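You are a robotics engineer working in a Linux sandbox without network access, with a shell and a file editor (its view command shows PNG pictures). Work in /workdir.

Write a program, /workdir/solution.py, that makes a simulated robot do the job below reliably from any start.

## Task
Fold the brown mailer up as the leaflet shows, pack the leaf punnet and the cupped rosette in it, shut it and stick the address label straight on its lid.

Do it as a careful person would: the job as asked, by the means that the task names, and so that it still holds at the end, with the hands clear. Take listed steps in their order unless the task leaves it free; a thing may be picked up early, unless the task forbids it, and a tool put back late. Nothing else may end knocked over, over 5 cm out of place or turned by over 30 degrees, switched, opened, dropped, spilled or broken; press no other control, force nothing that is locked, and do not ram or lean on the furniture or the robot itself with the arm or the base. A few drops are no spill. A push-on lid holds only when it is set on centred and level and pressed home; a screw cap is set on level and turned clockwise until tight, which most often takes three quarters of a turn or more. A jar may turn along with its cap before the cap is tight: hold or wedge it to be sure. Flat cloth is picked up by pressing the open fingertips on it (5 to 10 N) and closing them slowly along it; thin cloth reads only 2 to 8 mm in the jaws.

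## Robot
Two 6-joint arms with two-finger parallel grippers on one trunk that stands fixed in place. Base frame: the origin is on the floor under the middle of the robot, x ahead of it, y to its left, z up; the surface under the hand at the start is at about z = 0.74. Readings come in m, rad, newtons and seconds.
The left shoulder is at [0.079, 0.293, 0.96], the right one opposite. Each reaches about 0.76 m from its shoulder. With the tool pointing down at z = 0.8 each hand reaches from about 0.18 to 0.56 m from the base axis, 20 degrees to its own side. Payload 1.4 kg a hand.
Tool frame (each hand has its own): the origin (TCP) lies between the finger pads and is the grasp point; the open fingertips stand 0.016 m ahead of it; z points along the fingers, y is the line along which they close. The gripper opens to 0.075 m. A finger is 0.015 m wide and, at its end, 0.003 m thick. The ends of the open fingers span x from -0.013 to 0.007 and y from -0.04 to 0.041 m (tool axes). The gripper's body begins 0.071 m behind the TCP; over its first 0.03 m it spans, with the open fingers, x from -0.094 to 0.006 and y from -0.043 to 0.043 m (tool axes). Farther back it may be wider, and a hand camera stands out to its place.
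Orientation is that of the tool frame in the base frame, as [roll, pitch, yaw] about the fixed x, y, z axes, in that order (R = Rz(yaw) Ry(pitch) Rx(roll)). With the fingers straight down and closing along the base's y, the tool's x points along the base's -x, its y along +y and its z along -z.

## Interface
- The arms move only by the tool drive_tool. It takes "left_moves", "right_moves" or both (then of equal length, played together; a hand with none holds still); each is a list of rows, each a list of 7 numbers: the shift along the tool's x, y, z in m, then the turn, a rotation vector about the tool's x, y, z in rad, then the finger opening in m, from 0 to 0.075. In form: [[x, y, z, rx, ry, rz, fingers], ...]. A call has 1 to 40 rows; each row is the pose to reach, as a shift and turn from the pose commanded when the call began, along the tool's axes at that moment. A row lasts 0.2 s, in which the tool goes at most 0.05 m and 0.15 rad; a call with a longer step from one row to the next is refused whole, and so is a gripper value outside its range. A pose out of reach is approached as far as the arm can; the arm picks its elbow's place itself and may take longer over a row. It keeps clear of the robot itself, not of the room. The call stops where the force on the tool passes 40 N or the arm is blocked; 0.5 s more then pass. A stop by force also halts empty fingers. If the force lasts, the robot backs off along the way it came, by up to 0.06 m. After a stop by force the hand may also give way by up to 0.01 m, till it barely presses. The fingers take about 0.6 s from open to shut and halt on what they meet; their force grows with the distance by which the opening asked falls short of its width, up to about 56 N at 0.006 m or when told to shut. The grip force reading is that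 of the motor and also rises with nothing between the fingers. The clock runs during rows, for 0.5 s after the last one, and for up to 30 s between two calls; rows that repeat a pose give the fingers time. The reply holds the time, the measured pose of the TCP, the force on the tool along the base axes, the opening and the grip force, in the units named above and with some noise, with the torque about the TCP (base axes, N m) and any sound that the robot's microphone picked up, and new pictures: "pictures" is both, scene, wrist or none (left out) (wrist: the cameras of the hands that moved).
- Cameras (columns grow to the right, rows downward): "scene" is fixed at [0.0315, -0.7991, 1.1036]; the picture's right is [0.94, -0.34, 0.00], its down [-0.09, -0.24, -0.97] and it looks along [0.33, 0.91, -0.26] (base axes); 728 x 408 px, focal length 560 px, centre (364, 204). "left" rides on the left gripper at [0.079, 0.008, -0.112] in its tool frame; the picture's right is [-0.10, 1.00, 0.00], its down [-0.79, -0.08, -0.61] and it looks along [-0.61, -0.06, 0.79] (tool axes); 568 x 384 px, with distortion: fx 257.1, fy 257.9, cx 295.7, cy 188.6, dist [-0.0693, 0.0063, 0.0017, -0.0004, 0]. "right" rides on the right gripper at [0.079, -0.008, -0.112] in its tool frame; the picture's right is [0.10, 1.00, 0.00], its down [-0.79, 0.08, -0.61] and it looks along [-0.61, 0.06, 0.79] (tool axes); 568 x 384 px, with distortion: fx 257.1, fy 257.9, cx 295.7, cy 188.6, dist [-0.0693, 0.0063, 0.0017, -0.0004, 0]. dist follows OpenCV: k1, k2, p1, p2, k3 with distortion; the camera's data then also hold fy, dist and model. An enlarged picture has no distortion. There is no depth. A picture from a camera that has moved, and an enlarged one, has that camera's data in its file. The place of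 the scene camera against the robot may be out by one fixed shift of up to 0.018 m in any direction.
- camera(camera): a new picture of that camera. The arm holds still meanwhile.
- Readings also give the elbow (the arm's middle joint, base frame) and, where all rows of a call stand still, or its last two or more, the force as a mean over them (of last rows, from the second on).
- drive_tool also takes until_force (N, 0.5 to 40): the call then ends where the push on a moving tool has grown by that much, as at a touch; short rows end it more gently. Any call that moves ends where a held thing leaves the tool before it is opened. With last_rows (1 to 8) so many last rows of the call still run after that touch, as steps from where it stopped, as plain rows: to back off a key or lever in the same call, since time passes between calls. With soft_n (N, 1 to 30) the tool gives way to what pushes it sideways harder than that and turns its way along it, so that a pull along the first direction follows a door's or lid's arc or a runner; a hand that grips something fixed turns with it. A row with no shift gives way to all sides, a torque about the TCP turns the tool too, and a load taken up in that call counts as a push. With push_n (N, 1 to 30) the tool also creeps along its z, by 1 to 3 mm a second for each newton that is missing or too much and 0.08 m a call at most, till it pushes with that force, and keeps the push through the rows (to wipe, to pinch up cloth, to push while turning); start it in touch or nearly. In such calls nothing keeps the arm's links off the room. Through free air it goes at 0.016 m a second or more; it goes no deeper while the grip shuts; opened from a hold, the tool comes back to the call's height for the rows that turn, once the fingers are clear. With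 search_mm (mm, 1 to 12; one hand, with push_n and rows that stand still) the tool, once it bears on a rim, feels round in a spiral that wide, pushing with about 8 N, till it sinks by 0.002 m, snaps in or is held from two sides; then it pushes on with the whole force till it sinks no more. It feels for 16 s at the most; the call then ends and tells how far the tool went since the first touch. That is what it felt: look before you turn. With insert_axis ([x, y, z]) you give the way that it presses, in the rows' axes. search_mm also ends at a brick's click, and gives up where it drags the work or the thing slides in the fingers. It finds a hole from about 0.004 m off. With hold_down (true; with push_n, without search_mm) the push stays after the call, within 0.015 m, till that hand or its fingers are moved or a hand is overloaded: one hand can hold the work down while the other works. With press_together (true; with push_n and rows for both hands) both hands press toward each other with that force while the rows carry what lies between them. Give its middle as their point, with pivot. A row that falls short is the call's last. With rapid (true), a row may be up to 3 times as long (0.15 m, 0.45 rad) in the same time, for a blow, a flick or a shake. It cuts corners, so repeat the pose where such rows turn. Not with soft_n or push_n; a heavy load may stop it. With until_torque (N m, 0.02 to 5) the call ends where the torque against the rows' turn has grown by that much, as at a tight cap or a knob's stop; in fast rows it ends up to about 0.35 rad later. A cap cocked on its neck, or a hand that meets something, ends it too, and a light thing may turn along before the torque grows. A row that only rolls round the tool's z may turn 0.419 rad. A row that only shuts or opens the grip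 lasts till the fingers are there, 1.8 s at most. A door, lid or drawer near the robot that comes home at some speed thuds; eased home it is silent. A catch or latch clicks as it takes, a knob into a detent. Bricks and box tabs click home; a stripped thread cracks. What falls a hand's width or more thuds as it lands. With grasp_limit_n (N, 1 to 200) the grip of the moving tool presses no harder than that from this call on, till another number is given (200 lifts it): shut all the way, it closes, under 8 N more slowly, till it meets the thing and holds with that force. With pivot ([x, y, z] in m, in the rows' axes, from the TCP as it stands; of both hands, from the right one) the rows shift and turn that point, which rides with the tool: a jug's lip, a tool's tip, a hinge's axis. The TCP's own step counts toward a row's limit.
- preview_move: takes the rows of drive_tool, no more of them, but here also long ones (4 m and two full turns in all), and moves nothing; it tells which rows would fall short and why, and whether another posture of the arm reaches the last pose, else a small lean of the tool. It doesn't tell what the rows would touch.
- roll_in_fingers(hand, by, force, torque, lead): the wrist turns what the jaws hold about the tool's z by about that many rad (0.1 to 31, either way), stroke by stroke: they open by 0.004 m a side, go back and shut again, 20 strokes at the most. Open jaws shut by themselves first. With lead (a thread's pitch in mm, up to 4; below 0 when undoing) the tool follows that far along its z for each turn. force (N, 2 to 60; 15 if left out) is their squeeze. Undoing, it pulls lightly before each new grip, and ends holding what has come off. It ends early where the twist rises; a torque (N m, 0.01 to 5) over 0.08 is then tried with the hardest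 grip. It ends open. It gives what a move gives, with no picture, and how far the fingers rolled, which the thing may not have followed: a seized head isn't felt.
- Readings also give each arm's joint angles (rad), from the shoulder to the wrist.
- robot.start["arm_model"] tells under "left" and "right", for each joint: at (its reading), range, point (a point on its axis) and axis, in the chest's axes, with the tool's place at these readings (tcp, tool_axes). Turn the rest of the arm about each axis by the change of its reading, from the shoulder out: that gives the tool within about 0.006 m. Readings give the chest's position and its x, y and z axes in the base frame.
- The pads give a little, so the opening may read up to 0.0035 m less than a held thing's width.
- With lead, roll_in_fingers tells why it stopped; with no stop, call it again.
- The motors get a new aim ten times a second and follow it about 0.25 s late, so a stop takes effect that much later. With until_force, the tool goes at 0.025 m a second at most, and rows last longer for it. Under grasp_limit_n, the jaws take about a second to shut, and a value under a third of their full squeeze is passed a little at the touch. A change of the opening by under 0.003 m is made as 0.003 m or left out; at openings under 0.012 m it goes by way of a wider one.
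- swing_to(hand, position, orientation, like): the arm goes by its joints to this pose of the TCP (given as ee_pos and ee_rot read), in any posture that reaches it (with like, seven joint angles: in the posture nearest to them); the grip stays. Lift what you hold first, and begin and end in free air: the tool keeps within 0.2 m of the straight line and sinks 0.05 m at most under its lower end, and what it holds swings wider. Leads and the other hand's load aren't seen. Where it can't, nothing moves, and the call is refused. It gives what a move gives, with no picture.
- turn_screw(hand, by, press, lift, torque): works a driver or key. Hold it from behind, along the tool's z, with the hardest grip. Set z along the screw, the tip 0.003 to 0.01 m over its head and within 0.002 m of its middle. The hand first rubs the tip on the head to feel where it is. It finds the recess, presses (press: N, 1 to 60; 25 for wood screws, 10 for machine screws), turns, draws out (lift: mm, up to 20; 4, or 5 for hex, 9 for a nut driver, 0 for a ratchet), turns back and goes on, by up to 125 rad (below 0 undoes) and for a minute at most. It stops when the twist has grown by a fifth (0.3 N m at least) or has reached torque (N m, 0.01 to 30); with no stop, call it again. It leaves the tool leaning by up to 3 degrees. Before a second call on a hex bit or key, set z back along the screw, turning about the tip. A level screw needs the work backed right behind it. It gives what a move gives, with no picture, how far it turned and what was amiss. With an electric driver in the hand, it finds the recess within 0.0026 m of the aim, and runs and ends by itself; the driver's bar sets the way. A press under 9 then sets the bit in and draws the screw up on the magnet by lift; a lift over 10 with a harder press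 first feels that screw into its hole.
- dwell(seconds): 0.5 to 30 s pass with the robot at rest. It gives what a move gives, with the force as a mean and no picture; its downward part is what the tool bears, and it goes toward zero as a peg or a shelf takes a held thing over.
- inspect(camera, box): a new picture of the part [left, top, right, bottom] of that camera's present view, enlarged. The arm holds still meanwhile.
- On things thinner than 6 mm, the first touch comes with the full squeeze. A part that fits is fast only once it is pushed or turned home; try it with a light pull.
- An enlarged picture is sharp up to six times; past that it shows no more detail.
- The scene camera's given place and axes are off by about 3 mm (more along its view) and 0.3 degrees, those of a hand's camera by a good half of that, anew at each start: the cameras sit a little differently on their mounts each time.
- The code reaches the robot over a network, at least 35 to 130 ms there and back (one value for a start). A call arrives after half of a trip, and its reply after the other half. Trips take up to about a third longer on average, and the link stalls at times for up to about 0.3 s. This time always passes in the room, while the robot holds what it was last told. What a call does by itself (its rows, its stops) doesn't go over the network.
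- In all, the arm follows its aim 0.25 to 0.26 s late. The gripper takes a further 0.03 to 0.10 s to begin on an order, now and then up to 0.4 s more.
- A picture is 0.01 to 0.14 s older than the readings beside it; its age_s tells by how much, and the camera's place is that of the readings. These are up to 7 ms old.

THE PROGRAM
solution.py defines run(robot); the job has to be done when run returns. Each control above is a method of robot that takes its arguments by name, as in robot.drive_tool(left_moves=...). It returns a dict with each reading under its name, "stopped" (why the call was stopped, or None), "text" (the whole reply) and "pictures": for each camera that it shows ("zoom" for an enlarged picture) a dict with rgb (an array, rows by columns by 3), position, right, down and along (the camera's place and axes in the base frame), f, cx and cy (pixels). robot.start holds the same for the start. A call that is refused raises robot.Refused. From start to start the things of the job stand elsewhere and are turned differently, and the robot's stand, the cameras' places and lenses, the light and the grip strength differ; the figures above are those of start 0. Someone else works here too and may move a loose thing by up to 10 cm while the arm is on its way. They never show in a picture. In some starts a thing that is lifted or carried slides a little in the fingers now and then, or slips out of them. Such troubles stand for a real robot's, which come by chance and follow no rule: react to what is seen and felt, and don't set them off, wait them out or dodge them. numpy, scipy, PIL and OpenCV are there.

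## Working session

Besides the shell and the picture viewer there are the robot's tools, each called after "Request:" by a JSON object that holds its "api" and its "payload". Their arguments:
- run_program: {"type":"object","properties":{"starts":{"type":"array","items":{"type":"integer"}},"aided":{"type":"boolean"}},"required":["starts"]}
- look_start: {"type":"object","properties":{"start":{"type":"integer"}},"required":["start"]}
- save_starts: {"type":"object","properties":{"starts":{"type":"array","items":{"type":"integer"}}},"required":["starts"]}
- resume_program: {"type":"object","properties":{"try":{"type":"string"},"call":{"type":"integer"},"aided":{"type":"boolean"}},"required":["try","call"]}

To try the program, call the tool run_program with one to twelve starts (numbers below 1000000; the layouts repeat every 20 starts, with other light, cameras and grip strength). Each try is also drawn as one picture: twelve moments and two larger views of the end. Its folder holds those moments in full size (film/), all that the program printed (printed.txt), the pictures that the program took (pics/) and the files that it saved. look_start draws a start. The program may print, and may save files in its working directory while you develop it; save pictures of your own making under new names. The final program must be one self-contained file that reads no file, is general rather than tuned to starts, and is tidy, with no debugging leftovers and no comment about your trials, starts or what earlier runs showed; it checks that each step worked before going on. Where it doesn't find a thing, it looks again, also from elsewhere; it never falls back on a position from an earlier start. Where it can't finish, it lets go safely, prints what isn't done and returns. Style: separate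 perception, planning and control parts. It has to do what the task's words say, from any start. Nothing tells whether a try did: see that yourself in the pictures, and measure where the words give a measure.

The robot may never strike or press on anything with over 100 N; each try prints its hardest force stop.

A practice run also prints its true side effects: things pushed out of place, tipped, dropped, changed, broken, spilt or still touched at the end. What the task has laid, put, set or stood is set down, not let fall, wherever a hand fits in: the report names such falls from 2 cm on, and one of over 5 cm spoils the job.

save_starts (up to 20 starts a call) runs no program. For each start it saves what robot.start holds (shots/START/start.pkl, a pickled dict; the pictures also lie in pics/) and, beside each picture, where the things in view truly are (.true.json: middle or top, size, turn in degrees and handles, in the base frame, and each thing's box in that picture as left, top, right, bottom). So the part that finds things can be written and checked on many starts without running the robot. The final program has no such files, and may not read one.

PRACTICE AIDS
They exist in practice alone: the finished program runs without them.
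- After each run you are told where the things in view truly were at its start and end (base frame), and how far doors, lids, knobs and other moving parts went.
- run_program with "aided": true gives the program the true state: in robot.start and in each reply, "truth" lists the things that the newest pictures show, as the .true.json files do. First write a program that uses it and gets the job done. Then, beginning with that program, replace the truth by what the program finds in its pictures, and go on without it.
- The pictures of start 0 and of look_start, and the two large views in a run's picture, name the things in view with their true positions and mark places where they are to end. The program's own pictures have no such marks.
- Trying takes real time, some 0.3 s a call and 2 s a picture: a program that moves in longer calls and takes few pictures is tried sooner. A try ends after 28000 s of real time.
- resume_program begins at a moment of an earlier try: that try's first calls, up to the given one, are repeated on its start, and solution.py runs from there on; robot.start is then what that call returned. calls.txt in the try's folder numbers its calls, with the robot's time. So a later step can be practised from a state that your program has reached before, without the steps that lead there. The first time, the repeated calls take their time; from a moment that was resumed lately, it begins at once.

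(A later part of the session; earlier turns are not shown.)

```bash
cd /workdir/src; cat f_ctl.py k_hands.py l_eye.py
```

```text
# ======================================================================
# Control
# ======================================================================

OPEN = 0.075
STIFFNESS = np.array([80.0, 80.0, 80.0, 10.0, 10.0, 10.0])
FRICTION = np.array([0.38, 0.18, 0.39, 0.78, 0.78, 0.75]) * DEG
FRICTION_PER_TORQUE = np.array([0.0, 0.14, 0.12, 0.0, 0.0, 0.0]) * DEG
HABIT_SPREAD = np.r_[np.full(6, 0.25), np.full(6, 0.03), 0.07]


class Arm:
    """What is known of one arm, and the commands that make up for its friction."""

    def __init__(self, hand, reply):
        self.hand = hand
        self.calibration = Calibration(hand)
        self.commanded = read_pose(reply, hand)
        self.joints = inverse(hand, self.commanded)
        self.aim = self.joints.copy()
        self.sense = np.zeros(6)
        self.bias = np.zeros(6)
        self.push = np.zeros(3)
        self.habits, self.habit_slopes, self.lessons = np.zeros(13), np.zeros((6, 13)), []
        self.opening = self.width = reply[hand + "_grip_width"]
        self.goal = self.tool()

    def tool(self):
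        """The true pose of the TCP."""
        return self.calibration.tool(self.joints, self.sense, self.load(self.joints, self.push))

    def load(self, q, push):
        """The torque that bends each joint."""
        return gravity_torque(self.hand, q) - push @ jacobian(self.hand, q)[:3]

    def tip(self):
        return apply(self.tool(), TIP)

    def balls(self):
        return arm_balls(self.hand, inverse(self.hand, self.tool()), self.width)

    def recalibrate(self, calibration):
        self.calibration = calibration
        self.goal = calibration.tool(self.aim, 0)

    def lag(self):
        """How far the fingertips have stayed from where they were sent."""
        return self.tip() - apply(self.goal, TIP)

    def margin(self, T):
        """How far the joints' readings would be from their limits at a pose."""
        q = self.calibration.joints(T)
        return joint_margin(q - self.calibration.error(q, 0))

    def command_for(self, T, push):
        """The pose to command next so that the TCP truly goes to T and the fingertips push with that force."""
        q0 = self.calibration.joints(T)
        if joint_margin(q0) < -0.15:
            raise Trouble(f"the {self.hand} arm cannot reach that pose")
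        aim = q0 - self.calibration.error(q0, 0)
        self.sense = np.clip(self.sense + (aim - self.aim) / 0.0015, -1, 1)
        self.aim, self.goal, self.push = aim, T, np.asarray(push, float)
        friction = FRICTION + FRICTION_PER_TORQUE * np.abs(self.load(q0, self.push))
        droop = gravity_torque(self.hand, q0) / STIFFNESS
        self.habit_slopes = np.c_[np.diag(self.sense * friction), np.diag(-droop), -droop] * HABIT_SPREAD
        q = aim + self.sense * (friction + self.calibration.values[6:12]) + self.habit_slopes @ self.habits + self.bias
        q += self.push @ jacobian(self.hand, q0)[:3] * (1 / STIFFNESS + self.calibration.sag)
        return forward(self.hand, np.clip(q, JOINT_LOW + 0.004, JOINT_HIGH - 0.004))

    def shortfall(self):
        """By how much each joint's reading falls short of its aim."""
        return self.aim + self.sense * self.calibration.values[6:12] - self.joints

    def learn(self):
        """At rest in free air: refit how much more friction and droop this arm has than is usual."""
        needed = self.shortfall() + self.habit_slopes @ self.habits + self.bias
        if np.abs(self.shortfall()).max() < 2.5 * DEG:
            self.lessons.append(np.c_[self.habit_slopes, needed] / (0.25 * DEG))
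            rows = np.vstack(self.lessons)
            self.habits = np.linalg.solve(rows[:, :-1].T @ rows[:, :-1] + np.eye(13), rows[:, :-1].T @ rows[:, -1])

    def trim(self, gain=1.0, limit=np.inf):
        """Lean the commands on by what the joints fell short."""
        short = self.shortfall()
        short[np.abs(short) < 0.0012] = 0
        back = (short * self.sense < 0) | (np.abs(self.sense) < 1)
        self.sense = np.where(back & (short != 0), np.sign(short), self.sense)
        self.bias = np.clip(self.bias + gain * np.where(back, 0, short), -limit, limit)

    def start_afresh(self):
        """Take the measured pose as the commanded one, as the robot does after a stop."""
        self.commanded, self.aim = forward(self.hand, self.joints), self.joints.copy()
        self.sense, self.bias, self.push = np.zeros(6), np.zeros(6), np.zeros(3)
        self.goal = self.tool()

    def update(self, reply):
        self.joints = inverse(self.hand, read_pose(reply, self.hand))
        self.width = reply[self.hand + "_grip_width"]
        self.force = np.array(reply[self.hand + "_contact_force"])


class Rig:
    """Moves the hands along true poses and takes pictures with true camera poses."""

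    def __init__(self, robot):
        self.robot = robot
        self.arms = {h: Arm(h, robot.start) for h in HANDS}
        self.reply = robot.start
        self.lenses = {name: Picture(data) for name, data in robot.start["pictures"].items()}
        self.mounts = {hand: inv(read_pose(robot.start, hand)) @ self.lenses[hand].pose for hand in HANDS}
        self.clicks = 0

    def __getitem__(self, hand):
        return self.arms[hand]

    def play(self, tracks, openings=None, pushes=None, carrying=False, **options):
        """Run one true pose a row for each hand in `tracks`; shorter tracks wait at their end."""
        count = max(len(track) for track in tracks.values())
        commands = {}
        for hand, track in tracks.items():
            arm = self.arms[hand]
            widths = (openings or {}).get(hand, arm.opening)
            widths = list(np.atleast_1d(widths))
            forces = list(np.atleast_2d((pushes or {}).get(hand, arm.push)))
            rows = zip(*((list(items) + [items[-1]] * count)[:count] for items in (track, forces, widths)))
            commands[hand] = [(arm.command_for(T, F), float(np.clip(w, 0, OPEN))) for T, F, w in rows]
        return self._drive(commands, carrying, options)

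    def _drive(self, commands, carrying, options):
        while any(commands.values()):
            commands, moves = self._within_row_limits(commands), {}
            for hand, rows in commands.items():
                arm = self.arms[hand]
                back = inv(arm.commanded)
                moves[hand + "_moves"] = [[*map(float, untwist(back @ T)), w] for T, w in rows[:40]]
                arm.commanded, arm.opening = rows[:40][-1]
            self._take(self.robot.drive_tool(**moves, **options))
            text, done = self.reply["text"], 40
            let_go = re.search(r"stopped in row (\d+).*left the tool", text)
            if let_go and not carrying:
                count = len(next(iter(commands.values())))
                done = min(int(let_go[1]), count - 1)
                for hand, arm in self.arms.items():
                    commands.setdefault(hand, [(arm.commanded, arm.opening)] * count)
                    arm.commanded = read_pose(self.reply, hand)
            elif self.reply["stopped"] or "short" in text:
                for hand in HANDS:
                    if self.reply["stopped"]:
                        self.arms[hand].start_afresh()
                    elif hand + " hand out of reach" in text:
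                        self._anchor(hand)
                return False
            commands = {hand: rows[done:] for hand, rows in commands.items()}
        return True

    def _anchor(self, hand):
        """After a row fell short the commanded pose is unknown: make it the measured one."""
        self.arms[hand].start_afresh()
        with contextlib.suppress(self.robot.Refused):
            self._take(self.robot.swing_to(hand=hand, position=self.reply[hand + "_ee_pos"], orientation=self.reply[hand + "_ee_rot"]))

    def _within_row_limits(self, commands):
        last = {h: self.arms[h].commanded for h in commands}
        split = {h: [] for h in commands}
        for rows in zip(*commands.values()):
            steps = [untwist(inv(last[h]) @ T) for h, (T, _) in zip(commands, rows)]
            parts = int(max(max(np.linalg.norm(s[:3]) / 0.047, np.linalg.norm(s[3:]) / 0.14) for s in steps)) + 1
            for h, (T, width) in zip(commands, rows):
                split[h] += [(blend(last[h], T, k / parts, np.zeros(3)), width) for k in range(1, parts + 1)]
                last[h] = T
        return split

    def _take(self, reply):
        self.reply = reply
        self.clicks += "heard: click" in reply["text"]
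        for arm in self.arms.values():
            arm.update(reply)

    def line(self, hand, poses, speed):
        """Rows that take the fingertips straight through the given poses, at `speed` in m/s."""
        rows, last = [], self.arms[hand].goal
        for T in poses:
            way = np.linalg.norm(apply(T, TIP) - apply(last, TIP))
            turn = np.linalg.norm(to_rotvec(last[:3, :3].T @ T[:3, :3]))
            count = int(max(way / (0.2 * speed), turn / min(0.11, 1.2 * speed))) + 1
            rows += [blend(last, T, k / count) for k in range(1, count + 1)]
            last = T
        return rows

    def swing(self, hand, poses):
        """Rows that go through the given poses evenly in the joints."""
        rows, last = [], inverse(hand, self.arms[hand].goal)
        for T in poses:
            q = inverse(hand, T)
            count = int(np.abs(q - last).max() / 0.08) + 1
            rows += [forward(hand, last + (q - last) * k / count) for k in range(1, count + 1)]
            last = q
        return rows

    def eased(self, hand, rows):
        """The same rows with a gentle end."""
        before = rows[-2] if len(rows) > 1 else self.arms[hand].goal
        return rows[:-1] + [blend(before, rows[-1], t) for t in (0.6, 0.9, 1.0, 1.0)]

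    def settle(self, hand, tolerance=0.0008, tries=4, limit=0.03):
        """Trim the commands till the fingertips are where they were sent."""
        arm = self.arms[hand]
        for _ in range(tries):
            if np.linalg.norm(arm.lag()) < tolerance:
                return True
            arm.trim(limit=limit)
            self.play({hand: [arm.goal] * 2})
        return np.linalg.norm(arm.lag()) < tolerance

    def grip(self, hand, opening, rows=4, **options):
        return self.play({hand: [self.arms[hand].goal] * rows}, {hand: opening}, **options)

    def dwell(self, seconds):
        self._take(self.robot.dwell(seconds=seconds))

    def look(self, camera, box=None):
        """A new picture, enlarged if a box is given, with the true pose of its camera."""
        if box is None:
            picture = Picture(self.robot.camera(camera=camera)["pictures"][camera])
        else:
            picture = Picture(self.robot.inspect(camera=camera, box=[int(b) for b in box])["pictures"]["zoom"])
        picture.hand = camera if camera in HANDS else None
        if picture.hand:
            arm = self.arms[camera]
            picture.joints, picture.sense, picture.load = arm.joints, arm.sense, arm.load(arm.joints, arm.push)
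            picture.mount = inv(forward(camera, arm.joints)) @ picture.pose
        picture.pose = self.camera(camera).pose
        picture.hide(self.body())
        return picture

    def body(self):
        """The balls that hide things from the cameras."""
        return np.vstack([ARM_FEET, *(np.vstack([arm.balls(), moved_balls(arm.tool(), RAIL_BALLS)])
                                      for arm in self.arms.values())])

    def camera(self, name):
        """A camera's lens, at the pose that it now has."""
        camera = copy.copy(self.lenses[name])
        if name in HANDS:
            camera.pose = self.arms[name].tool() @ self.arms[name].calibration.mount_error @ self.mounts[name]
        return camera


# ======================================================================
# Control: moves and strokes in the scene
# ======================================================================

NO_ARM = np.array([[0, 0, 0, 0.001]])


class Hands:
    """Plans moves that keep clear of the scene, and carries them out."""

    def __init__(self, rig, scene):
        self.rig, self.scene = rig, scene

    def judge(self, hand, other_arm=None, without=()):
        other_arm = self.rig[OTHER[hand]].balls() if other_arm is None else other_arm
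        return Judge(self.rig[hand], self.scene.things(without), other_arm)

    def room(self, hand, opening):
        blocks = {"table": TABLE} | TRUNK | self.scene.things() | self.scene.mailer.boxes()
        return Room(hand, blocks, self.rig[OTHER[hand]].balls(), opening)

    def go(self, hand, T, opening=None, settle=True, room=0.015):
        """Go to a pose through free air. The jaws shut before they leave, or open once they have room."""
        arm = self.rig[hand]
        opening = arm.opening if opening is None else opening
        if opening < arm.opening - 0.003:
            self.rig.grip(hand, opening, rows=3)
        space = self.room(hand, max(opening, arm.width))
        way = space.way(inverse(hand, arm.goal), inverse(hand, T), room)
        rows = self.rig.eased(hand, self.rig.swing(hand, [forward(hand, q) for q in way]))
        gaps = [min(space.gaps(inverse(hand, row)).min(), 0.008) for row in rows]
        if not self.rig.play({hand: rows}, {hand: [arm.opening] * np.argmax(gaps) + [opening]}, {hand: np.zeros(3)}):
            raise Trouble(f"the {hand} arm was stopped on its way")
        arm.learn()
        if settle:
            self.rig.settle(hand, 0.0015, 2)
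            arm.learn()
            arm.bias = np.zeros(6)

    def park(self, hand, opening=None):
        s = SIDE[hand]
        T = tip_pose(rot_z(s * 0.5) @ DOWN, [0.31, -s * 0.37, 1.02])
        if opening is not None or not np.allclose(T, self.rig[hand].goal):
            self.go(hand, T, opening, settle=False)

    def plan(self, hand, keys, other_arm=None, without=(), onward=False):
        """A stroke through the keys; `onward`, it starts as the hand now stands."""
        arm = self.rig[hand]
        if onward:
            mailer = self.scene.mailer
            here = Key(mailer, "base", apply(inv(mailer.pose) @ arm.goal, keys[0].tool) / MM, arm.push @ mailer.pose[:3, :3],
                       arm.opening / MM)
            here.tool, here.ways, here.reached = keys[0].tool, arm.goal[None, :3, :3], True
            keys = [here, *keys]
        return Stroke(self.judge(hand, other_arm, without), keys)

    def follow(self, stroke, approach=True, braced=False, parts=slice(None)):
        """Carry out a stroke; `braced`, the other hand pushes back as hard as this one does sideways."""
        hand, other = stroke.hand, OTHER[stroke.hand]
        if stroke.cost > 100:
            raise Trouble(f"the {hand} hand has no room for its next stroke")
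        if approach:
            self.go(hand, stroke.rows[0][0], stroke.rows[0][1].opening)
        for rows in stroke.parts()[parts]:
            poses, keys = zip(*rows)
            pushes, last = np.array([key.force() for key in keys]), keys[-1]
< truncated lines 316-318 >
...          self.scene.mailer = last.mailer
            if last.settle:
                self.rig.settle(hand)
            if last.insist:
                self.insist(hand)
            if last.wait:
                self.rig.dwell(last.wait)

    def do(self, hand, keys, onward=False, **options):
        self.follow(self.plan(hand, keys, onward=onward), not onward, **options)

    def play(self, *rows, **options):
        if not self.rig.play(*rows, **options):
            raise Trouble("a move was stopped: " + str(self.rig.reply["stopped"]))

    def insist(self, hand):
        """Push harder, against the other hand, till the stroke has got where it was meant to."""
        arm, other = self.rig[hand], self.rig[OTHER[hand]]
        way = unit(arm.push * [1, 1, 0])
        for _ in range(6):
            short = (other.lag() - arm.lag()) @ way
            if short < 0.006:
                return
            push = arm.push + way * min(1.5, 0.4 + 50 * short)
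            self.play({h: [self.rig[h].goal] * 4 for h in HANDS}, None, {hand: push, other.hand: push * [-1, -1, 0]})

    def move(self, hand, *poses, speed=0.04, push=None, **options):
        """Take the fingertips straight through the poses."""
        rows = self.rig.eased(hand, self.rig.line(hand, poses, speed))
        self.play({hand: rows}, None, None if push is None else {hand: push}, **options)

    def press(self, hand, force):
        """Change gradually to a downward push of that force."""
        arm = self.rig[hand]
        self.play({hand: [arm.goal] * 5}, None, {hand: arm.push + np.outer([0.25, 0.5, 0.75, 1], -force * Z - arm.push)})

    def lift(self, hand, height):
        """Ease off and rise."""
        arm = self.rig[hand]
        rows = [arm.goal] * 3 + self.rig.line(hand, [shift(height * Z) @ arm.goal], 0.06)
        self.play({hand: rows}, None, {hand: np.outer([0.6, 0.3, 0], arm.push)})

    def let_go(self, hand):
        """Ease off, open the jaws and draw them back along the fingers."""
        arm = self.rig[hand]
        with contextlib.suppress(Trouble):
            self.press(hand, 0)
        self.rig.grip(hand, max(arm.opening, arm.width + 0.006, 0.027), grasp_limit_n=200)
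        start, room = arm.goal, self.judge(hand, without=EVERYTHING)
        ends = [start @ shift(-back * Z) for back in (0.075, 0.05, 0.03)]
        ends = [T for T in ends if room.cost(T[None], arm.opening, {})[0] < 12 + room.cost(start[None], arm.opening, {})[0]]
        for T in ends[:1] + [shift(0.05 * Z) @ start]:
            with contextlib.suppress(Trouble):
                return self.move(hand, T, speed=0.06)

    def carry(self, hand, panel, goal, down=0):
        """Move with a held panel till the mailer is in the goal's state."""
        arm, start = self.rig[hand], self.scene.mailer
        grasp = inv(start.poses()[panel]) @ arm.goal
        self.move(hand, *(start.toward(goal, t).poses()[panel] @ grasp for t in np.arange(1, 9) / 8), speed=0.06, push=-down * Z)
        self.scene.mailer = goal

    def make_way(self, stroke):
        """Park the other hand if it is near the stroke."""
        other = OTHER[stroke.hand]
        if gap_between(stroke.swept(), self.rig[other].balls()) < 0.07:
            self.park(other)

    def drag(self, goal, force=13):
        """Press the blank with a fingertip of each hand and slide it to the goal."""
        start = self.scene.mailer.site()
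        holds = drag_holds(self.scene.mailer, goal, {hand: self.judge(hand, NO_ARM) for hand in HANDS})
        above = {hand: shift(0.03 * Z) @ start @ holds[hand] for hand in HANDS}
        if gap_between(arm_balls("left", inverse("left", above["left"]), 0), self.rig["right"].balls()) < 0.05:
            self.park("right")
        for hand in HANDS:
            self.go(hand, above[hand], 0.0)
        self.play({h: self.rig.eased(h, self.rig.line(h, [shift(1.5 * MM * Z) @ start @ holds[h]], 0.04)) for h in HANDS})
        self.play({h: [start @ holds[h]] * 3 for h in HANDS}, None, {h: np.outer([0.4, 0.8, 1], -force * Z) for h in HANDS})
        ways = {h: apply(goal @ holds[h], TIP) - apply(start @ holds[h], TIP) for h in HANDS}
        count = int(max(map(np.linalg.norm, ways.values())) / 0.008) + 3
        stages = [blend(start, goal, min(k / count, 1), np.zeros(3)) for k in range(1, count + 3)]
        self.play({h: [stage @ holds[h] for stage in stages] for h in HANDS}, None,
                  {h: force * (0.42 * ways[h] / (np.linalg.norm(ways[h]) + 0.002) - Z) for h in HANDS})
        for _ in range(2):
            self.play({h: [self.rig[h].goal] * 3 for h in HANDS}, None,
                      {h: self.rig[h].push - np.clip(100 * self.rig[h].lag(), -1.5, 1.5) * [1, 1, 0] for h in HANDS})
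        self.scene.mailer = self.scene.mailer.placed(goal)
        ends = {h: shift(self.rig[h].lag() * [1, 1, 0]) @ self.rig[h].goal for h in HANDS}
        self.play({h: [shift(z * MM * Z) @ ends[h] for z in (0, 0, 0, 4, 12, 30, 50, 60)] for h in HANDS}, None,
                  {h: np.outer([1, 0.5, 0], -force * Z) for h in HANDS})


# ======================================================================
# Perception: where to look, and keeping the scene up to date
# ======================================================================

VIEW_WAYS = orientation_grid(40, 16, 52 * DEG)
OUTER_SPOTS = [(0.42, 0.32), (0.33, 0.25), (0.5, 0.2), (0.35, 0.45), (0.4, 0.0)]
USUAL_SIDE = {"rosette": "left", "punnet": "left", "label": "right"}


class Eye:
    def __init__(self, hands):
        self.hands, self.rig, self.scene = hands, hands.rig, hands.scene
        self.sightings, self.blanks = [], []

    def viewpoints(self, hand, target, distances, above_centre=0.36):
        """Poses of a hand whose camera looks at the target past the fingers, and what each costs."""
        sight = unit([0, -above_centre, 1])
        poses = np.concatenate([tip_pose(VIEW_WAYS, target, apply(self.rig.mounts[hand], sight * d)) for d in distances])
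        judge = self.hands.judge(hand, self.rig[OTHER[hand]].balls() + [0, 0, 0, 0.025])
        return poses, judge.cost(poses, self.rig[hand].width, self.scene.mailer.boxes())

    def aim(self, hand, points, distance, bearing=Z):
        """Bring a hand's camera to where it sees the points, from above or from the side of the bearing."""
        points = np.reshape(points, (-1, 3))[::1 + np.size(points) // 90]
        target, arm = (points.min(0) + points.max(0)) / 2, self.rig[hand]
        poses, cost = self.viewpoints(hand, target, [distance, 1.2 * distance])
        cameras, lens = poses @ self.rig.mounts[hand], self.rig.lenses[hand]
        away = cameras[:, :3, 3] - target
        cost += 30 * (1 - away @ unit(bearing) / np.linalg.norm(away, axis=1)) + 0.5 * np.abs(inverse(hand, poses) - arm.joints).max(1)
        own = moved_balls(inv(self.rig.mounts[hand]), np.vstack([hand_balls(hand, arm.width), RAIL_BALLS]))
        for k in np.argsort(cost)[:150]:
            local = apply(inv(cameras[k]), points)
            hidden = (behind_balls(cameras[k, None, :3, 3], points, self.rig[OTHER[hand]].balls())[0] | ~lens.sees(local)
                      | behind_balls(np.zeros((1, 3)), local, own[own[:, 2] > own[:, 3]])[0])
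            cost[k] -= 14 * (1 - hidden.mean())
        if cost.min() > 40:
            raise Trouble(f"the {hand} hand finds no place to look from")
        self.hands.go(hand, poses[cost.argmin()], settle=False)

    def look_down_at(self, hand, target, distance, bearing=Z):
        self.aim(hand, target, distance, bearing)
        return self.rig.look(hand)

    def sight_blank(self, picture):
        """Find the flat blank in a hand's picture, and refit the calibration and the blank's place to it."""
        fit = fit_blank(picture, self.scene.mailer.pose, 3.2 * DEG)
        if not fit.good:
            fit = max((fit_blank(picture, guess, 0) for guess in search_blank(picture)), key=lambda f: f.matched)
        if not fit.good:
            return False
        seen = picture.pose @ fit.pose
        for blanks in [self.blanks] * bool(self.blanks) + [self.blanks + [seen]]:
            sightings = self.sightings + [Sighting(picture, fit, len(blanks) - 1)]
            calibrations, blanks, misfits = calibrate(sightings, blanks)
            if misfits.max() < 12:
                break
        self.sightings, self.blanks = sightings, list(blanks)
        self.scene.mailer = Mailer(blanks[-1])
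        for hand in HANDS:
            self.rig[hand].recalibrate(calibrations[hand])
        return True

    def calibrate_arm(self, hand, count=9):
        """Look at the blank from postures that differ as much as they can."""
        targets = [[0.33, -SIDE[hand] * y, TABLE_TOP] for y in (0.02, -0.08, 0.12)]
        if not any(self.sight_blank(self.look_down_at(hand, target, 0.33)) for target in targets):
            raise Trouble("the flat mailer was not found")
        tried = [self.rig[hand].joints]
        while sum(s.picture.hand == hand for s in self.sightings) < count:
            if len(tried) > 2 * count:
                raise Trouble(f"the {hand} arm could not be calibrated")
            poses, cost = self.viewpoints(hand, apply(self.scene.mailer.pose, [0, 0.03, 0]), [0.25, 0.3], 0.25)
            joints = inverse(hand, poses)
            novelty = np.linalg.norm((joints[:, None] - tried) * [2, 2, 2, 1.5, 1.5, 0.7], axis=2).min(1)
            self.hands.go(hand, poses[np.argmax(np.minimum(novelty, 0.6 * len(tried)) - 0.3 * cost)], settle=False)
            tried.append(self.rig[hand].joints)
            self.sight_blank(self.rig.look(hand))

    def zoom(self, name, points):
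        """A picture of a camera, enlarged to show the points."""
        camera = self.rig.camera(name)
        size = np.array([camera.width, camera.height])
        at = np.clip(camera.project(points), 0, size)
        half = size * np.clip(((at.max(0) - at.min(0) + 16) / size).max(), 0.17, 1) / 2
        middle = np.clip((at.max(0) + at.min(0)) / 2, half, size - half)
        return self.rig.look(name, [*(middle - half), *(middle + half)])

    def place_scene_camera(self):
        blank = self.scene.mailer.pose
        for _ in range(2):
            picture = self.zoom("scene", apply(blank, OUTLINE))
            fit = fit_blank(picture, blank, 1.6 * DEG)
            if fit.good:
                self.rig.lenses["scene"].pose = picture.pose @ place_camera(Sighting(picture, fit, 0), blank)

    def survey(self):
        """Calibrate the arms and the fixed camera on the flat blank, and find the things round it."""
        for hand in HANDS:
            self.hands.park(hand, OPEN)
        for hand in HANDS:
            self.calibrate_arm(hand)
            self.hands.park(hand)
        self.place_scene_camera()
        self.find_leaflet()
        for name in USUAL_SIDE:
            self.find(name)
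        self.find_board()
        self.scene.unexplored.remove("table top")

    def find_board(self):
        """Find the board that the goods stand on."""
        middle = level_pose(*np.mean([self.scene.places[name][:2, 3] for name in GOODS], axis=0), BOARD_TOP, 0)
        picture = self.look_down_at(self.free_hand(middle), middle[:3, 3], 0.33)
        self.scene.places["board"] = LOOKS["board"].search([picture], middle, (0.06, 0.06), np.pi)[0]

    def find_leaflet(self):
        """Find where the leaflet stands; till then the arms keep off the whole far side of the table."""
        pictures = [self.rig.look("scene")]
        for hand in HANDS:
            s = SIDE[hand]
            pictures.append(self.look_down_at(hand, [0.6, -s * 0.05, 0.76], 0.45, [-1, -s * 0.4, 1]))
            self.hands.park(hand)
        T, rating = LOOKS["leaflet"].search(pictures, level_pose(0.68, 0, TABLE_TOP, -np.pi / 2), (0.35, 0.2), 50 * DEG)
        if rating > 0.3:
            self.scene.places["leaflet"] = T
            self.scene.unexplored.remove("far side")

    def find(self, name):
        """Look for a thing where it was last seen, and then all over the table; tell the hand that is nearest to it."""
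        usual = USUAL_SIDE[name]
        spots = [(x, -SIDE[hand] * y) for hand in (usual, OTHER[usual]) for x, y in OUTER_SPOTS]
        last = self.scene.places.get(name)
        if last is not None and self.look_closely(name, last, 0.03):
            return nearest_hand(self.scene.places[name])
        for x, y in ([] if last is None else [last[:2, 3]]) + spots:
            frame = level_pose(x, y, FEEDER_TOP if name == "label" else BOARD_TOP, -np.pi / 2)
            picture = self.look_down_at(self.free_hand(frame), frame[:3, 3], 0.33)
            guess, _ = LOOKS[name].search([picture], frame, (0.27, 0.22), np.pi)
            if self.look_closely(name, guess, 0.012):
                return nearest_hand(self.scene.places[name])
        raise Trouble(f"the {name} was not found")

    def free_hand(self, T):
        """The hand nearest to a pose, with the other one out of its way."""
        hand = nearest_hand(T)
        if np.linalg.norm((self.rig[OTHER[hand]].tip() - T[:3, 3])[:2]) < 0.3:
            self.hands.park(OTHER[hand])
        return hand

    def look_closely(self, name, guess, reach):
        """Whether the thing lies within reach of the guess; if so, its place is noted."""
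        look, hand = LOOKS[name], self.free_hand(guess)
        if name in GOODS:
            guess = level_pose(*guess[:2, 3], self.scene.level_at(guess), yaw_of(guess))
        corners = apply(guess, (min(look.radius, 0.075) + reach) * np.c_[(*grid((-1, 1), (-1, 1)), np.zeros(4))])
        self.aim(hand, corners, 0.22)
        T, rating = look.search([self.zoom(hand, corners)], guess, (reach, reach), np.pi)
        if rating > 0.25:
            self.scene.places[name] = T
        return rating > 0.25

    def track(self, hand, spreads, reach=0.016, others=()):
        """Measure where the mailer is and how it is folded.

        `spreads` tells by how many degrees some creases may be out, and `others` are states that it may be in instead.
        """
        expected, s = self.scene.mailer.placed(self.scene.mailer.site()), SIDE[hand]
        points = borders(expected)[0]
        watched = points[borders_of(["base", "front", "back", *spreads])]
        pictures = []
        for bearing in ((0.35 * s, -0.25, 1), (s, -0.3, 1), (0, -0.8, 1), (-0.2 * s, 0.2, 1)):
            with contextlib.suppress(Trouble):
                self.aim(hand, watched, 0.28, expected.site()[:3, :3] @ bearing)
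            pictures += [self.zoom(camera, points) for camera in ([hand] if pictures else [hand, "scene"])]
            tracker = best_fit(pictures, [expected, *others], spreads, self.scene.things(), reach)
            if tracker.sure():
                break
        if tracker.support() < 0.3:
            raise Trouble("the mailer is not where it was expected")
        self.scene.mailer = tracker.mailer


def nearest_hand(T):
    return "left" if T[1, 3] > 0 else "right"
```

```bash
cd /workdir/src; cat d_track.py h_goods.py j_label.py b_body.py
```

```text
# ======================================================================
# Perception: the partly folded mailer, by the borders of its panels
# ======================================================================

def border_samples(step=0.007):
    """Points round both faces of every panel: the panel, the point, the border's direction, the crease it lies on."""
    names, rows = list(PANELS), []
    for k, (name, panel) in enumerate(PANELS.items()):
        hinged = [other for other in names[1:] if name in (other, PANELS[other].parent)]
        for a, b in zip(panel.outline, np.roll(panel.outline, -1, 0)):
            along, count = unit(b - a), int(np.linalg.norm(b - a) / step)
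            inward = np.cross(Z, along) * np.sign(np.cross(Z, along) @ (panel.outline.mean(0) - a))
            for point in a + np.outer((np.arange(count) + 0.5) / max(count, 1), b - a):
                crease = next((names.index(other) for other in hinged if abs(along @ PANELS[other].axis) > 0.99
                               and abs((point - PANELS[other].crease) @ PANELS[other].outward) < 2 * MM), 0)
                rows.append((k, point - Z * CARD / 2, along, crease))
                rows.append((k, point + Z * CARD / 2 + inward * 1.6 * MM * (crease > 0), along, crease))
    return map(np.array, zip(*rows))


BORDER_PANEL, BORDER_POINT, BORDER_WAY, BORDER_CREASE = border_samples()


def borders_of(names):
    return np.isin(np.array(list(PANELS))[BORDER_PANEL], list(names))


def borders(mailer):
    """The border points in the base frame, and for each a point 1 mm farther along the border."""
    poses = np.array(list(mailer.poses().values())[1:])[BORDER_PANEL]
    return np.array([(poses[:, :3, :3] @ p[..., None])[..., 0] + poses[:, :3, 3]
                     for p in (BORDER_POINT, BORDER_POINT + BORDER_WAY * MM)])


class EdgeMap:
    """The edges of a picture, each as a vector at twice its angle, whose length is near 1 where it is clear."""

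    def __init__(self, picture, middle, things):
        self.picture, self.things, self.offset = picture, things, np.zeros(2)
        self.scale = picture.focal[0] / np.linalg.norm(picture.pose[:3, 3] - middle) * MM
        self.width = max(0.9, 0.4 * self.scale)
        image = tint(picture.rgb, self.width) * np.float32([1, 0.6, 0.6])
        dx, dy = (cv2.Sobel(image, cv2.CV_32F, *order) * self.width / 8 for order in ((1, 0), (0, 1)))
        xx, yy, xy = (dx * dx).sum(2), (dy * dy).sum(2), (dx * dy).sum(2)
        strongest = cv2.dilate(xx + yy, np.ones((2 * round(1.6 * self.width) + 1,) * 2, np.uint8))
        self.fields = {0: np.dstack([xx - yy, 2 * xy]) / (strongest + 0.011 ** 2)[..., None]}
        for blur in (1, 2.5, 5):
            gain = np.hypot(blur * self.scale, self.width) / self.width
            self.fields[blur] = np.tanh(cv2.GaussianBlur(self.fields[0], (0, 0), blur * self.scale) * gain)

    def visible(self, mailer, points, among):
        """The indices of those borders among the given ones that the picture shows."""
        eye, angles = self.picture.pose[:3, 3], np.array(list(mailer.angles.values()))
        sharp = (BORDER_CREASE == 0) | (np.abs(angles[BORDER_CREASE]) > 25 * DEG)
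        which = np.flatnonzero(among & sharp & self.picture.sees(apply(inv(self.picture.pose), points[0])))
        rays = points[0, which] - eye
        rays /= np.linalg.norm(rays, axis=1, keepdims=True)
        end_on = np.abs((rays * (points[1] - points[0])[which]).sum(1)) > 0.93 * MM
        return which[~end_on & ~Blocks(mailer.boxes() | self.things).cover(eye, points[0, which] - 0.8 * MM * rays)]

    def place(self, points):
        """The pixels of border points, and the directions across the borders."""
        at, ahead = self.picture.project(points) + self.offset
        across = (ahead - at)[..., ::-1] * [-1, 1]
        return at, across / (np.linalg.norm(across, axis=-1, keepdims=True) + 1e-9)

    def strength(self, at, across, blur):
        field = sample(self.fields[blur], at, 0.0)
        return field[..., 0] * (across[..., 0] ** 2 - across[..., 1] ** 2) + 2 * field[..., 1] * across.prod(-1)


class Tracker:
    """Fits the mailer to pictures, near an expected state; `spreads` tells how far (degrees) some creases may be out."""

    def __init__(self, pictures, expected, spreads, things):
        self.mailer = self.expected = expected
        self.loose = [name for name in CREASES if spreads.get(name, 0) > 3]
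        self.spreads = {name: spreads.get(name, 1.0) * DEG for name in CREASES}
        self.maps = [EdgeMap(picture, expected.pose[:3, 3], things) for picture in pictures]

    def fit(self, reach, turn):
        """Search within `reach` and the angle `turn` of the expected pose; tell the best fit."""
        self.reach, self.turn = reach, turn
        self._find_pose()
        best = self._with_angles(self.loose)
        for name in CREASES:
            if best.refuted(name) and best.support() > 0.2:
                trial = copy.copy(best)
                trial.spreads, trial.loose = best.spreads | {name: 50 * DEG}, [*best.loose, name]
                trial = trial._with_angles([member for member in family(name) if member in trial.loose])
                if trial.rating() > best.rating() + 3 and max(trial.support([name]), trial.support(family(name))) > 0.27:
                    best = trial
        return best

    def strengths(self, mailer, names, blur):
        points, among = borders(mailer), borders_of(names)
        return np.concatenate([edges.strength(*edges.place(points[:, edges.visible(mailer, points, among)]), blur)
                               for edges in self.maps])

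    def rating(self):
        return (self.strengths(self.mailer, PANELS, 1) - 0.2).sum()

    def support(self, names=PANELS):
        """How well the pictures bear out the borders of these panels, from 0 to 1."""
        found = self.strengths(self.mailer, names, 1)
        return found.sum() / (len(found) + 6)

    def refuted(self, name):
        """Whether the borders of a panel should show in the pictures, but do not."""
        return any((0.25 - self.strengths(self.mailer, names, 1)).sum() > 1.5 for names in ([name], family(name)))

    def sure(self):
        """Whether the fit needs no further picture. One side view alone can mistake a panel for its mirror image."""
        surprise = max(max(self.spreads[name] / 3, abs(self.mailer.angles[name] - self.expected.angles[name])) for name in CREASES)
        return (self.support() > 0.4 and not any(map(self.refuted, CREASES)) and (surprise < 9 * DEG or len(self.maps) > 2)
                and all(self.doubt[name] < 2.5 * DEG and self.support(family(name)) > 0.28 for name in self.loose))

    def _find_pose(self):
        points = borders(self.mailer)
        firm = ~borders_of(member for name in self.loose for member in family(name)) | borders_of(["base"])
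        reach, turn = self.reach, self.turn
        for blur in [5] * (reach > 0.03) + [2.5]:
            u, v, yaw = grid(*(np.arange(-span, span + 1e-6, by * blur) for span, by in ((reach, 1.6 * MM), (reach, 1.6 * MM), (turn, 0.8 * DEG))))
            moves = self.mailer.site() @ level_pose(u, v, 0, yaw) @ inv(self.mailer.site())
            ratings = -((u ** 2 + v ** 2) / reach ** 2 + (yaw / turn) ** 2)
            for edges in self.maps:
                which = edges.visible(self.mailer, points, firm)
                for part in np.array_split(which[::1 + len(which) // 240], 1 + len(moves) // 3000):
                    ratings += edges.strength(*edges.place(np.array([apply(moves, p) for p in points[:, part]], np.float32)), blur).sum(1)
            self.mailer = self.mailer.placed(moves[ratings.argmax()] @ self.mailer.pose)
            points, reach, turn = borders(self.mailer), 0.012, 6 * DEG

    def _with_angles(self, names):
        """The better of two fits: each crease is first told by its own panel, or by all that hang on it."""
        trials = [copy.copy(self) for _ in range(1 + any(PANELS[name].parent in names for name in names))]
        for trial, apart in zip(trials, ([], names)):
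            for blur, widths, others in ((2.5, (3, 2, 1.5), apart), (1, (1.5, 1, 1, 0.7, 0.7), [])):
                for name in names:
                    trial._find_angle(name, blur, others)
                for width in widths:
                    trial._polish(width)
        return max(trials, key=Tracker.rating)

    def _find_angle(self, name, blur, others):
        later = [member for other in others if other in family(name)[1:] for member in family(other)]
        names = [member for member in family(name) if member not in later]
        lever = max((PANELS[member].outline - PANELS[name].crease).dot(PANELS[name].outward).max() for member in names)
        spread = self.spreads[name]
        middle, span = (self.expected.angles[name], 2.6 * spread) if blur > 2 else (self.mailer.angles[name], min(spread, 12 * DEG))
        angles = middle + np.arange(-span, span, 1.5 * blur * MM / lever)
        tried = [self.mailer.folded(**{name: angle / DEG}) for angle in np.unique(np.clip(angles, -70 * DEG, 165 * DEG))]
        self.mailer = max(tried, key=lambda mailer: (self.strengths(mailer, names, blur) - 0.2).sum()
                          - 0.8 * ((mailer.angles[name] - self.expected.angles[name]) / spread) ** 2)

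    def _changed(self, x):
        angles = {name: self.mailer.angles[name] + by for name, by in zip(self.spreads, x[6:])}
        return Mailer(self.mailer.pose @ twist(x[:6]), angles)

    def _polish(self, width):
        """One step that draws each border toward the edges within about `width` mm of it."""
        size, points = 6 + len(self.spreads), borders(self.mailer)
        nudged = np.array([borders(self._changed(1e-4 * e))[0] for e in np.eye(size)])
        astray = np.r_[untwist(inv(self.expected.pose) @ self.mailer.pose), [self.mailer.angles[n] - self.expected.angles[n] for n in self.spreads],
                       np.ravel([edges.offset for edges in self.maps])]
        spread = np.r_[self.reach, self.reach, 0.8 * MM, 0.8 * DEG, 0.8 * DEG, self.turn, list(self.spreads.values()),
                       np.repeat([0.8 * edges.scale for edges in self.maps], 2)]
        rows, targets = [np.diag(1 / spread)], [-astray / spread]
        for k, edges in enumerate(self.maps):
            which = edges.visible(self.mailer, points, True)
            at, across = edges.place(points[:, which])
            steps = np.linspace(-2.5, 2.5, 21) * width * edges.scale
            pull = np.maximum(edges.strength(at[:, None] + steps[:, None] * across[:, None], across[:, None], 0), 0) ** 2
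            pull *= np.exp(-0.5 * np.linspace(-2.5, 2.5, 21) ** 2) * (steps[1] - steps[0]) / edges.width
            weight = np.sqrt(pull.sum(1) / (pull.sum(1) + 0.3)) / (2.5 * width * edges.scale)
            slopes = np.zeros((len(which), len(spread)))
            slopes[:, :size] = ((edges.picture.project(nudged[:, which]) + edges.offset - at) * across).sum(2).T / 1e-4
            slopes[:, size + 2 * k:size + 2 * k + 2] = across
            rows.append(slopes * weight[:, None])
            targets.append(weight * (pull @ steps) / (pull.sum(1) + 1e-6))
        A = np.vstack(rows)
        covariance = inv(A.T @ A)
        step = covariance @ A.T @ np.concatenate(targets)
        self.doubt = dict(zip(["u", "v", "w", "pitch", "roll", "yaw", *self.spreads], np.sqrt(np.diag(covariance))))
        self.mailer = self._changed(step[:size])
        for edges, by in zip(self.maps, step[size:].reshape(-1, 2)):
            edges.offset = edges.offset + by


def best_fit(pictures, states, spreads, things, reach):
    """The fit from the first of the states, unless that leaves doubts and another state fits better."""
    fits = []
    for state in states:
        fits.append(Tracker(pictures, state, spreads, things).fit(reach, max(8 * DEG, 4 * reach)))
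        if fits[-1].sure():
            break
    return max(fits, key=Tracker.rating)


# ======================================================================
# Planning: the goods
# ======================================================================

class Good:
    """A thing to pack. It stands on the origin of its frame, and the jaws take it across its y axis (mm, N, degrees).

    It is set down with a slight tilt, which keeps the thick part of the outer finger off the side wall.
    """

    def __init__(self, size, symmetry, squeeze, place, tilt, grip, lean):
        self.size, self.squeeze = np.array(size) * MM, squeeze
        low_edge = self.size[1] / 2 * abs(np.sin(tilt * DEG))
        self.place = pose(rot_y(tilt * DEG) @ rot_z(np.pi / 2), [*np.array(place) * MM, CARD / 2 + low_edge])
        self.grip = tip_pose(rot_y(-lean * DEG) @ DOWN, np.array(grip) * MM)
        self.turns = pose(rot_z(np.arange(symmetry) * 2 * np.pi / symmetry), np.zeros(3))

    def block(self, T):
        return T @ shift(Z * self.size[2] / 2), cuboid(*self.size)


GOODS = {"rosette": Good((48, 48, 23), 24, 3, (-35, 6), 12, (0, 0, 8), 34),
         "punnet": Good((85, 52, 17), 2, 4, (27, 1), -6, (-2, 0, 5), 30)}


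def set_in(mailer, good, held):
    """The way of a good down into the box; `held` is its pose in the tool frame."""
    T = good.place @ inv(held)
    return [Key(mailer, "base", apply(T, TIP) / MM + (0, -back, up), opening=good.size[1] / MM, ways=T[:3, :3])
            for back, up in ((45, 90), (0, 78), (0, 8), (0, -1))]


# ======================================================================
# Planning: the label. Its frame has u to the right and v toward its heading, like the mailer's.
# ======================================================================

LABEL_PINCH, LABEL_PLACE, LID_TOP = -23, 25, 63.5


def label_grips():
    """Poses of the TCP that pinch the label's overhanging end, in its frame; how it is then held; how awkward each is."""
    skew, lean, roll = grid(np.arange(-30, 31, 5), np.arange(35, 61, 5), (0, 180))

    def grips(leans):
        return tip_pose(rot_z(skew * DEG) @ rot_x(leans * DEG) @ rot_z(roll * DEG) @ DOWN, [0, LABEL_PINCH * MM, 0])

    return grips(lean), inv(grips(90)), (skew / 12) ** 2 + ((lean - 58) / 12) ** 2


def choose_label_grip(label, mailers, judge):
    """The best pose for taking the label and laying it on one of these mailers, how it is then held, and the cost."""
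    grips, helds, cost = label_grips()
    cost = cost + sum(judge.cost(label @ grips @ shift(-back * Z), 0.04, {}) for back in (0, 0.05))
    cost += np.min([sum(judge.cost(np.concatenate([lay_label(mailer, held)[k].poses() for held in helds]), 0, {}) for k in (0, -1))
                    for mailer in mailers], axis=0)
    return label @ grips[cost.argmin()], helds[cost.argmin()], cost.min()


def lay_label(mailer, held):
    """Set the label's head on the lid and roll it down; `held` is its pose in the tool frame."""
    u, v, _ = apply(inv(held), TIP) / MM
    free = LABEL_SIZE[1] / 2 / MM - v

    def key(slope, back, w, **options):
        return Key(mailer, "base", (LABEL_PLACE + u, v + free - back, LID_TOP + w), ways=rot_x(-slope * DEG) @ held[:3, :3].T, **options)

    slope = 33
    run, rise = free * np.cos(slope * DEG), free * np.sin(slope * DEG)
    return [key(slope, run, rise + 25), key(slope, run, rise + 7, settle=True), key(slope, run, rise - 1, rows=3, stop=True),
            key(slope, np.sqrt(free ** 2 - 18 ** 2), 18, rows=5), key(slope, free - 1, 6, rows=5, stop=True)]


def dab(mailer, u, v, force, ways=ANY_WAY):
    """Press a fingertip on a point of the label."""
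    def key(w, push=0, **options):
        return Key(mailer, "base", (LABEL_PLACE + u, v, LID_TOP + w), (0, 0, -push), ways=ways, **options)

    return [key(12), key(1, rows=2), key(0, force, rows=2), key(0, force, rows=3), key(1, rows=2), key(12)]


# ======================================================================
# The robot's shape, as balls
# ======================================================================

def ball_row(a, b, count):
    """Evenly spaced balls (x, y, z, radius) from a to b, given in mm."""
    return np.linspace(a, b, count) * MM


FINGER_BALLS = np.vstack([
    ball_row((-1, 1.5, 12, 4.5), (-3, 5, -17, 7.5), 5), ball_row((-5, 7, -28, 9.5), (-8, 12, -58, 13), 3),
    ball_row((-10, 2, 4, 4.5), (-33, 5, -21, 6), 5), ball_row((-19, 5, -18, 8), (-30, 11, -56, 13), 3),
    ball_row((-40, 6, -32, 8), (-58, 9, -50, 10), 3), ball_row((-52, 12, -60, 12), (-88, 11, -61, 10), 3)])
PALM_BALLS = np.vstack([
    *(ball_row((-82, y, -80, 14), (-6, y, -80, 14), 5) for y in (-30, 0, 30)),
    ball_row((-44, 0, -105, 33), (-44, 0, -166, 35), 3), ball_row((-82, 0, -98, 16), (-82, 0, -98, 16), 1)])
CAMERA_BALLS = {hand: np.vstack([ball_row((0, 0, -118, 9), (62, 6 * side, -120, 8), 5),
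                                 ball_row((82, 8 * side, -120, 17), (82, 8 * side, -120, 17), 1)])
                for hand, side in (("left", 1), ("right", -1))}
WRIST_BALLS = np.vstack([ball_row((72, 0, 0, 40), (62, 0, 35, 40), 2), ball_row((0, 0, 74, 46), (30, 0, 60, 40), 2)])
FOREARM_BALLS = ball_row((-60, 0, 0, 42), (-60, 0, 245, 38), 6)
UPPER_ARM_BALLS = ball_row((0, 0, 0, 50), (0, 0, 264, 50), 5)
RAIL_BALLS = ball_row((-12, -24, -66, 12), (-12, 24, -66, 12), 5)
ARM_FEET = np.vstack([ball_row((0, 0, -80, 55), (0, 0, -20, 60), 3) + [*SHOULDER[hand], 0] for hand in HANDS])


def hand_balls(hand, opening):
    """The gripper in its tool frame."""
    finger = FINGER_BALLS + [0, opening / 2, 0, 0]
    return np.vstack([finger, finger * [1, -1, 1, 1], PALM_BALLS, CAMERA_BALLS[hand]])


def moved_balls(T, balls):
    centres = apply(T, balls[:, :3])
    return np.concatenate([centres, np.broadcast_to(balls[:, 3:], centres.shape[:-1] + (1,))], -1)


def arm_balls(hand, q, opening):
    """Gripper, wrist, forearm and upper arm in the base frame."""
    points, directions, T = chain(hand, q)
    back, side = -directions[..., 4, :], directions[..., 3, :]
    wrist = pose(np.stack([back, side, np.cross(back, side)], -1), points[..., 4, :])
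    forearm = pose(rot_z(q[..., 0]) @ rot_y(q[..., 1] + q[..., 2]), points[..., 2, :])
    upper_arm = pose(rot_z(q[..., 0]) @ rot_y(q[..., 1]), points[..., 1, :])
    return np.concatenate([moved_balls(T, hand_balls(hand, opening)), moved_balls(wrist, WRIST_BALLS),
                           moved_balls(forearm, FOREARM_BALLS), moved_balls(upper_arm, UPPER_ARM_BALLS)], -2)


def gap_between(a, b):
    """The least distance between the balls `a` (or each of several such sets) and the balls `b`."""
    flat = a.reshape(-1, 4)
    gaps = np.concatenate([(cdist(flat[k:k + 500, :3], b[:, :3]) - b[:, 3]).min(1) for k in range(0, len(flat), 500)])
    return (gaps.reshape(a.shape[:-1]) - a[..., 3]).min(-1)


def behind_balls(eyes, points, balls):
    """Which of the points (columns) the balls hide from each eye (rows)."""
    rays, centres = points - eyes[:, None], balls[:, :3] - eyes[:, None]
    lengths = np.linalg.norm(rays, axis=2, keepdims=True)
    along = rays / lengths @ centres.swapaxes(1, 2)
    beside = (centres ** 2).sum(2)[:, None] - along ** 2
    return ((along > 0) & (along < lengths) & (beside < balls[:, 3] ** 2)).any(2)


class Slab:
    """A convex outline in the plane z = 0 of some frame, with a thickness."""

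    def __init__(self, outline, thickness):
        corners = cv2.convexHull(np.array(outline, np.float32)[:, :2].copy())[:, 0].astype(float)
        sides = np.roll(corners, -1, 0) - corners
        normals = sides[:, ::-1] * [1, -1] / np.linalg.norm(sides, axis=1, keepdims=True)
        self.corners, self.thickness = corners, thickness
        self.planes = np.vstack([(0, 0, 1, 0), np.c_[normals, np.zeros(len(sides)), -(normals * corners).sum(1)]])


def cuboid(length, width, height):
    return Slab(np.array([(1, 1), (-1, 1), (-1, -1), (1, -1)]) * [length / 2, width / 2], height)


class Blocks:
    """Obstacles by name, each a pose and a slab."""

    def __init__(self, slabs):
        self.names = list(slabs)
        self.planes = [(slab.planes @ inv(T)).astype(np.float32) for T, slab in slabs.values()]
        self.half = [np.float32(slab.thickness / 2) for _, slab in slabs.values()]

    def distances(self, balls):
        """The distance of each ball (columns) from each obstacle (rows)."""
        centres, radii = np.c_[balls[:, :3], np.ones(len(balls))].T.astype(np.float32), balls[:, 3].astype(np.float32)
        rows = []
        for planes, half in zip(self.planes, self.half):
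            heights = planes @ centres
            beside, above = heights[1:].max(0), np.abs(heights[0]) - half
            outside = np.sqrt(np.maximum(beside, 0) ** 2 + np.maximum(above, 0) ** 2)
            rows.append(outside + np.minimum(np.maximum(beside, above), 0) - radii)
        return np.array(rows)

    def gaps(self, balls):
        """The least distance of each obstacle from a set of balls, or from each of several sets."""
        return self.distances(balls.reshape(-1, 4)).reshape(-1, *balls.shape[:-1]).min(-1)

    def cover(self, eye, points):
        """Which points are hidden from the eye."""
        rays, hidden = (points - eye).T.astype(np.float32), np.zeros(len(points), bool)
        for planes, half in zip(self.planes, self.half):
            planes = np.vstack([planes[0] * sign - [0, 0, 0, half] for sign in (1, -1)] + [planes[1:]])
            closing = planes[:, :3] @ rays
            at = -(planes @ [*eye, 1])[:, None] / np.where(closing == 0, 1e-9, closing)
            hidden |= np.where(closing < 0, at, 0).max(0) < np.where(closing < 0, 1, at).min(0, initial=1)
        return hidden


PLINTH = (shift([0.0, 0.0, 0.82]), cuboid(0.36, 1.1, 0.1))
TRUNK = {"plinth": PLINTH, "mast": (shift([-0.067, 0.0, 1.4]), cuboid(0.11, 0.11, 1.1)),
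         **{hand + " shoulder": (shift(SHOULDER[hand]), cuboid(0.14, 0.14, 0.16)) for hand in HANDS}}
TABLE_TOP, CARD = 0.74, 0.003
```

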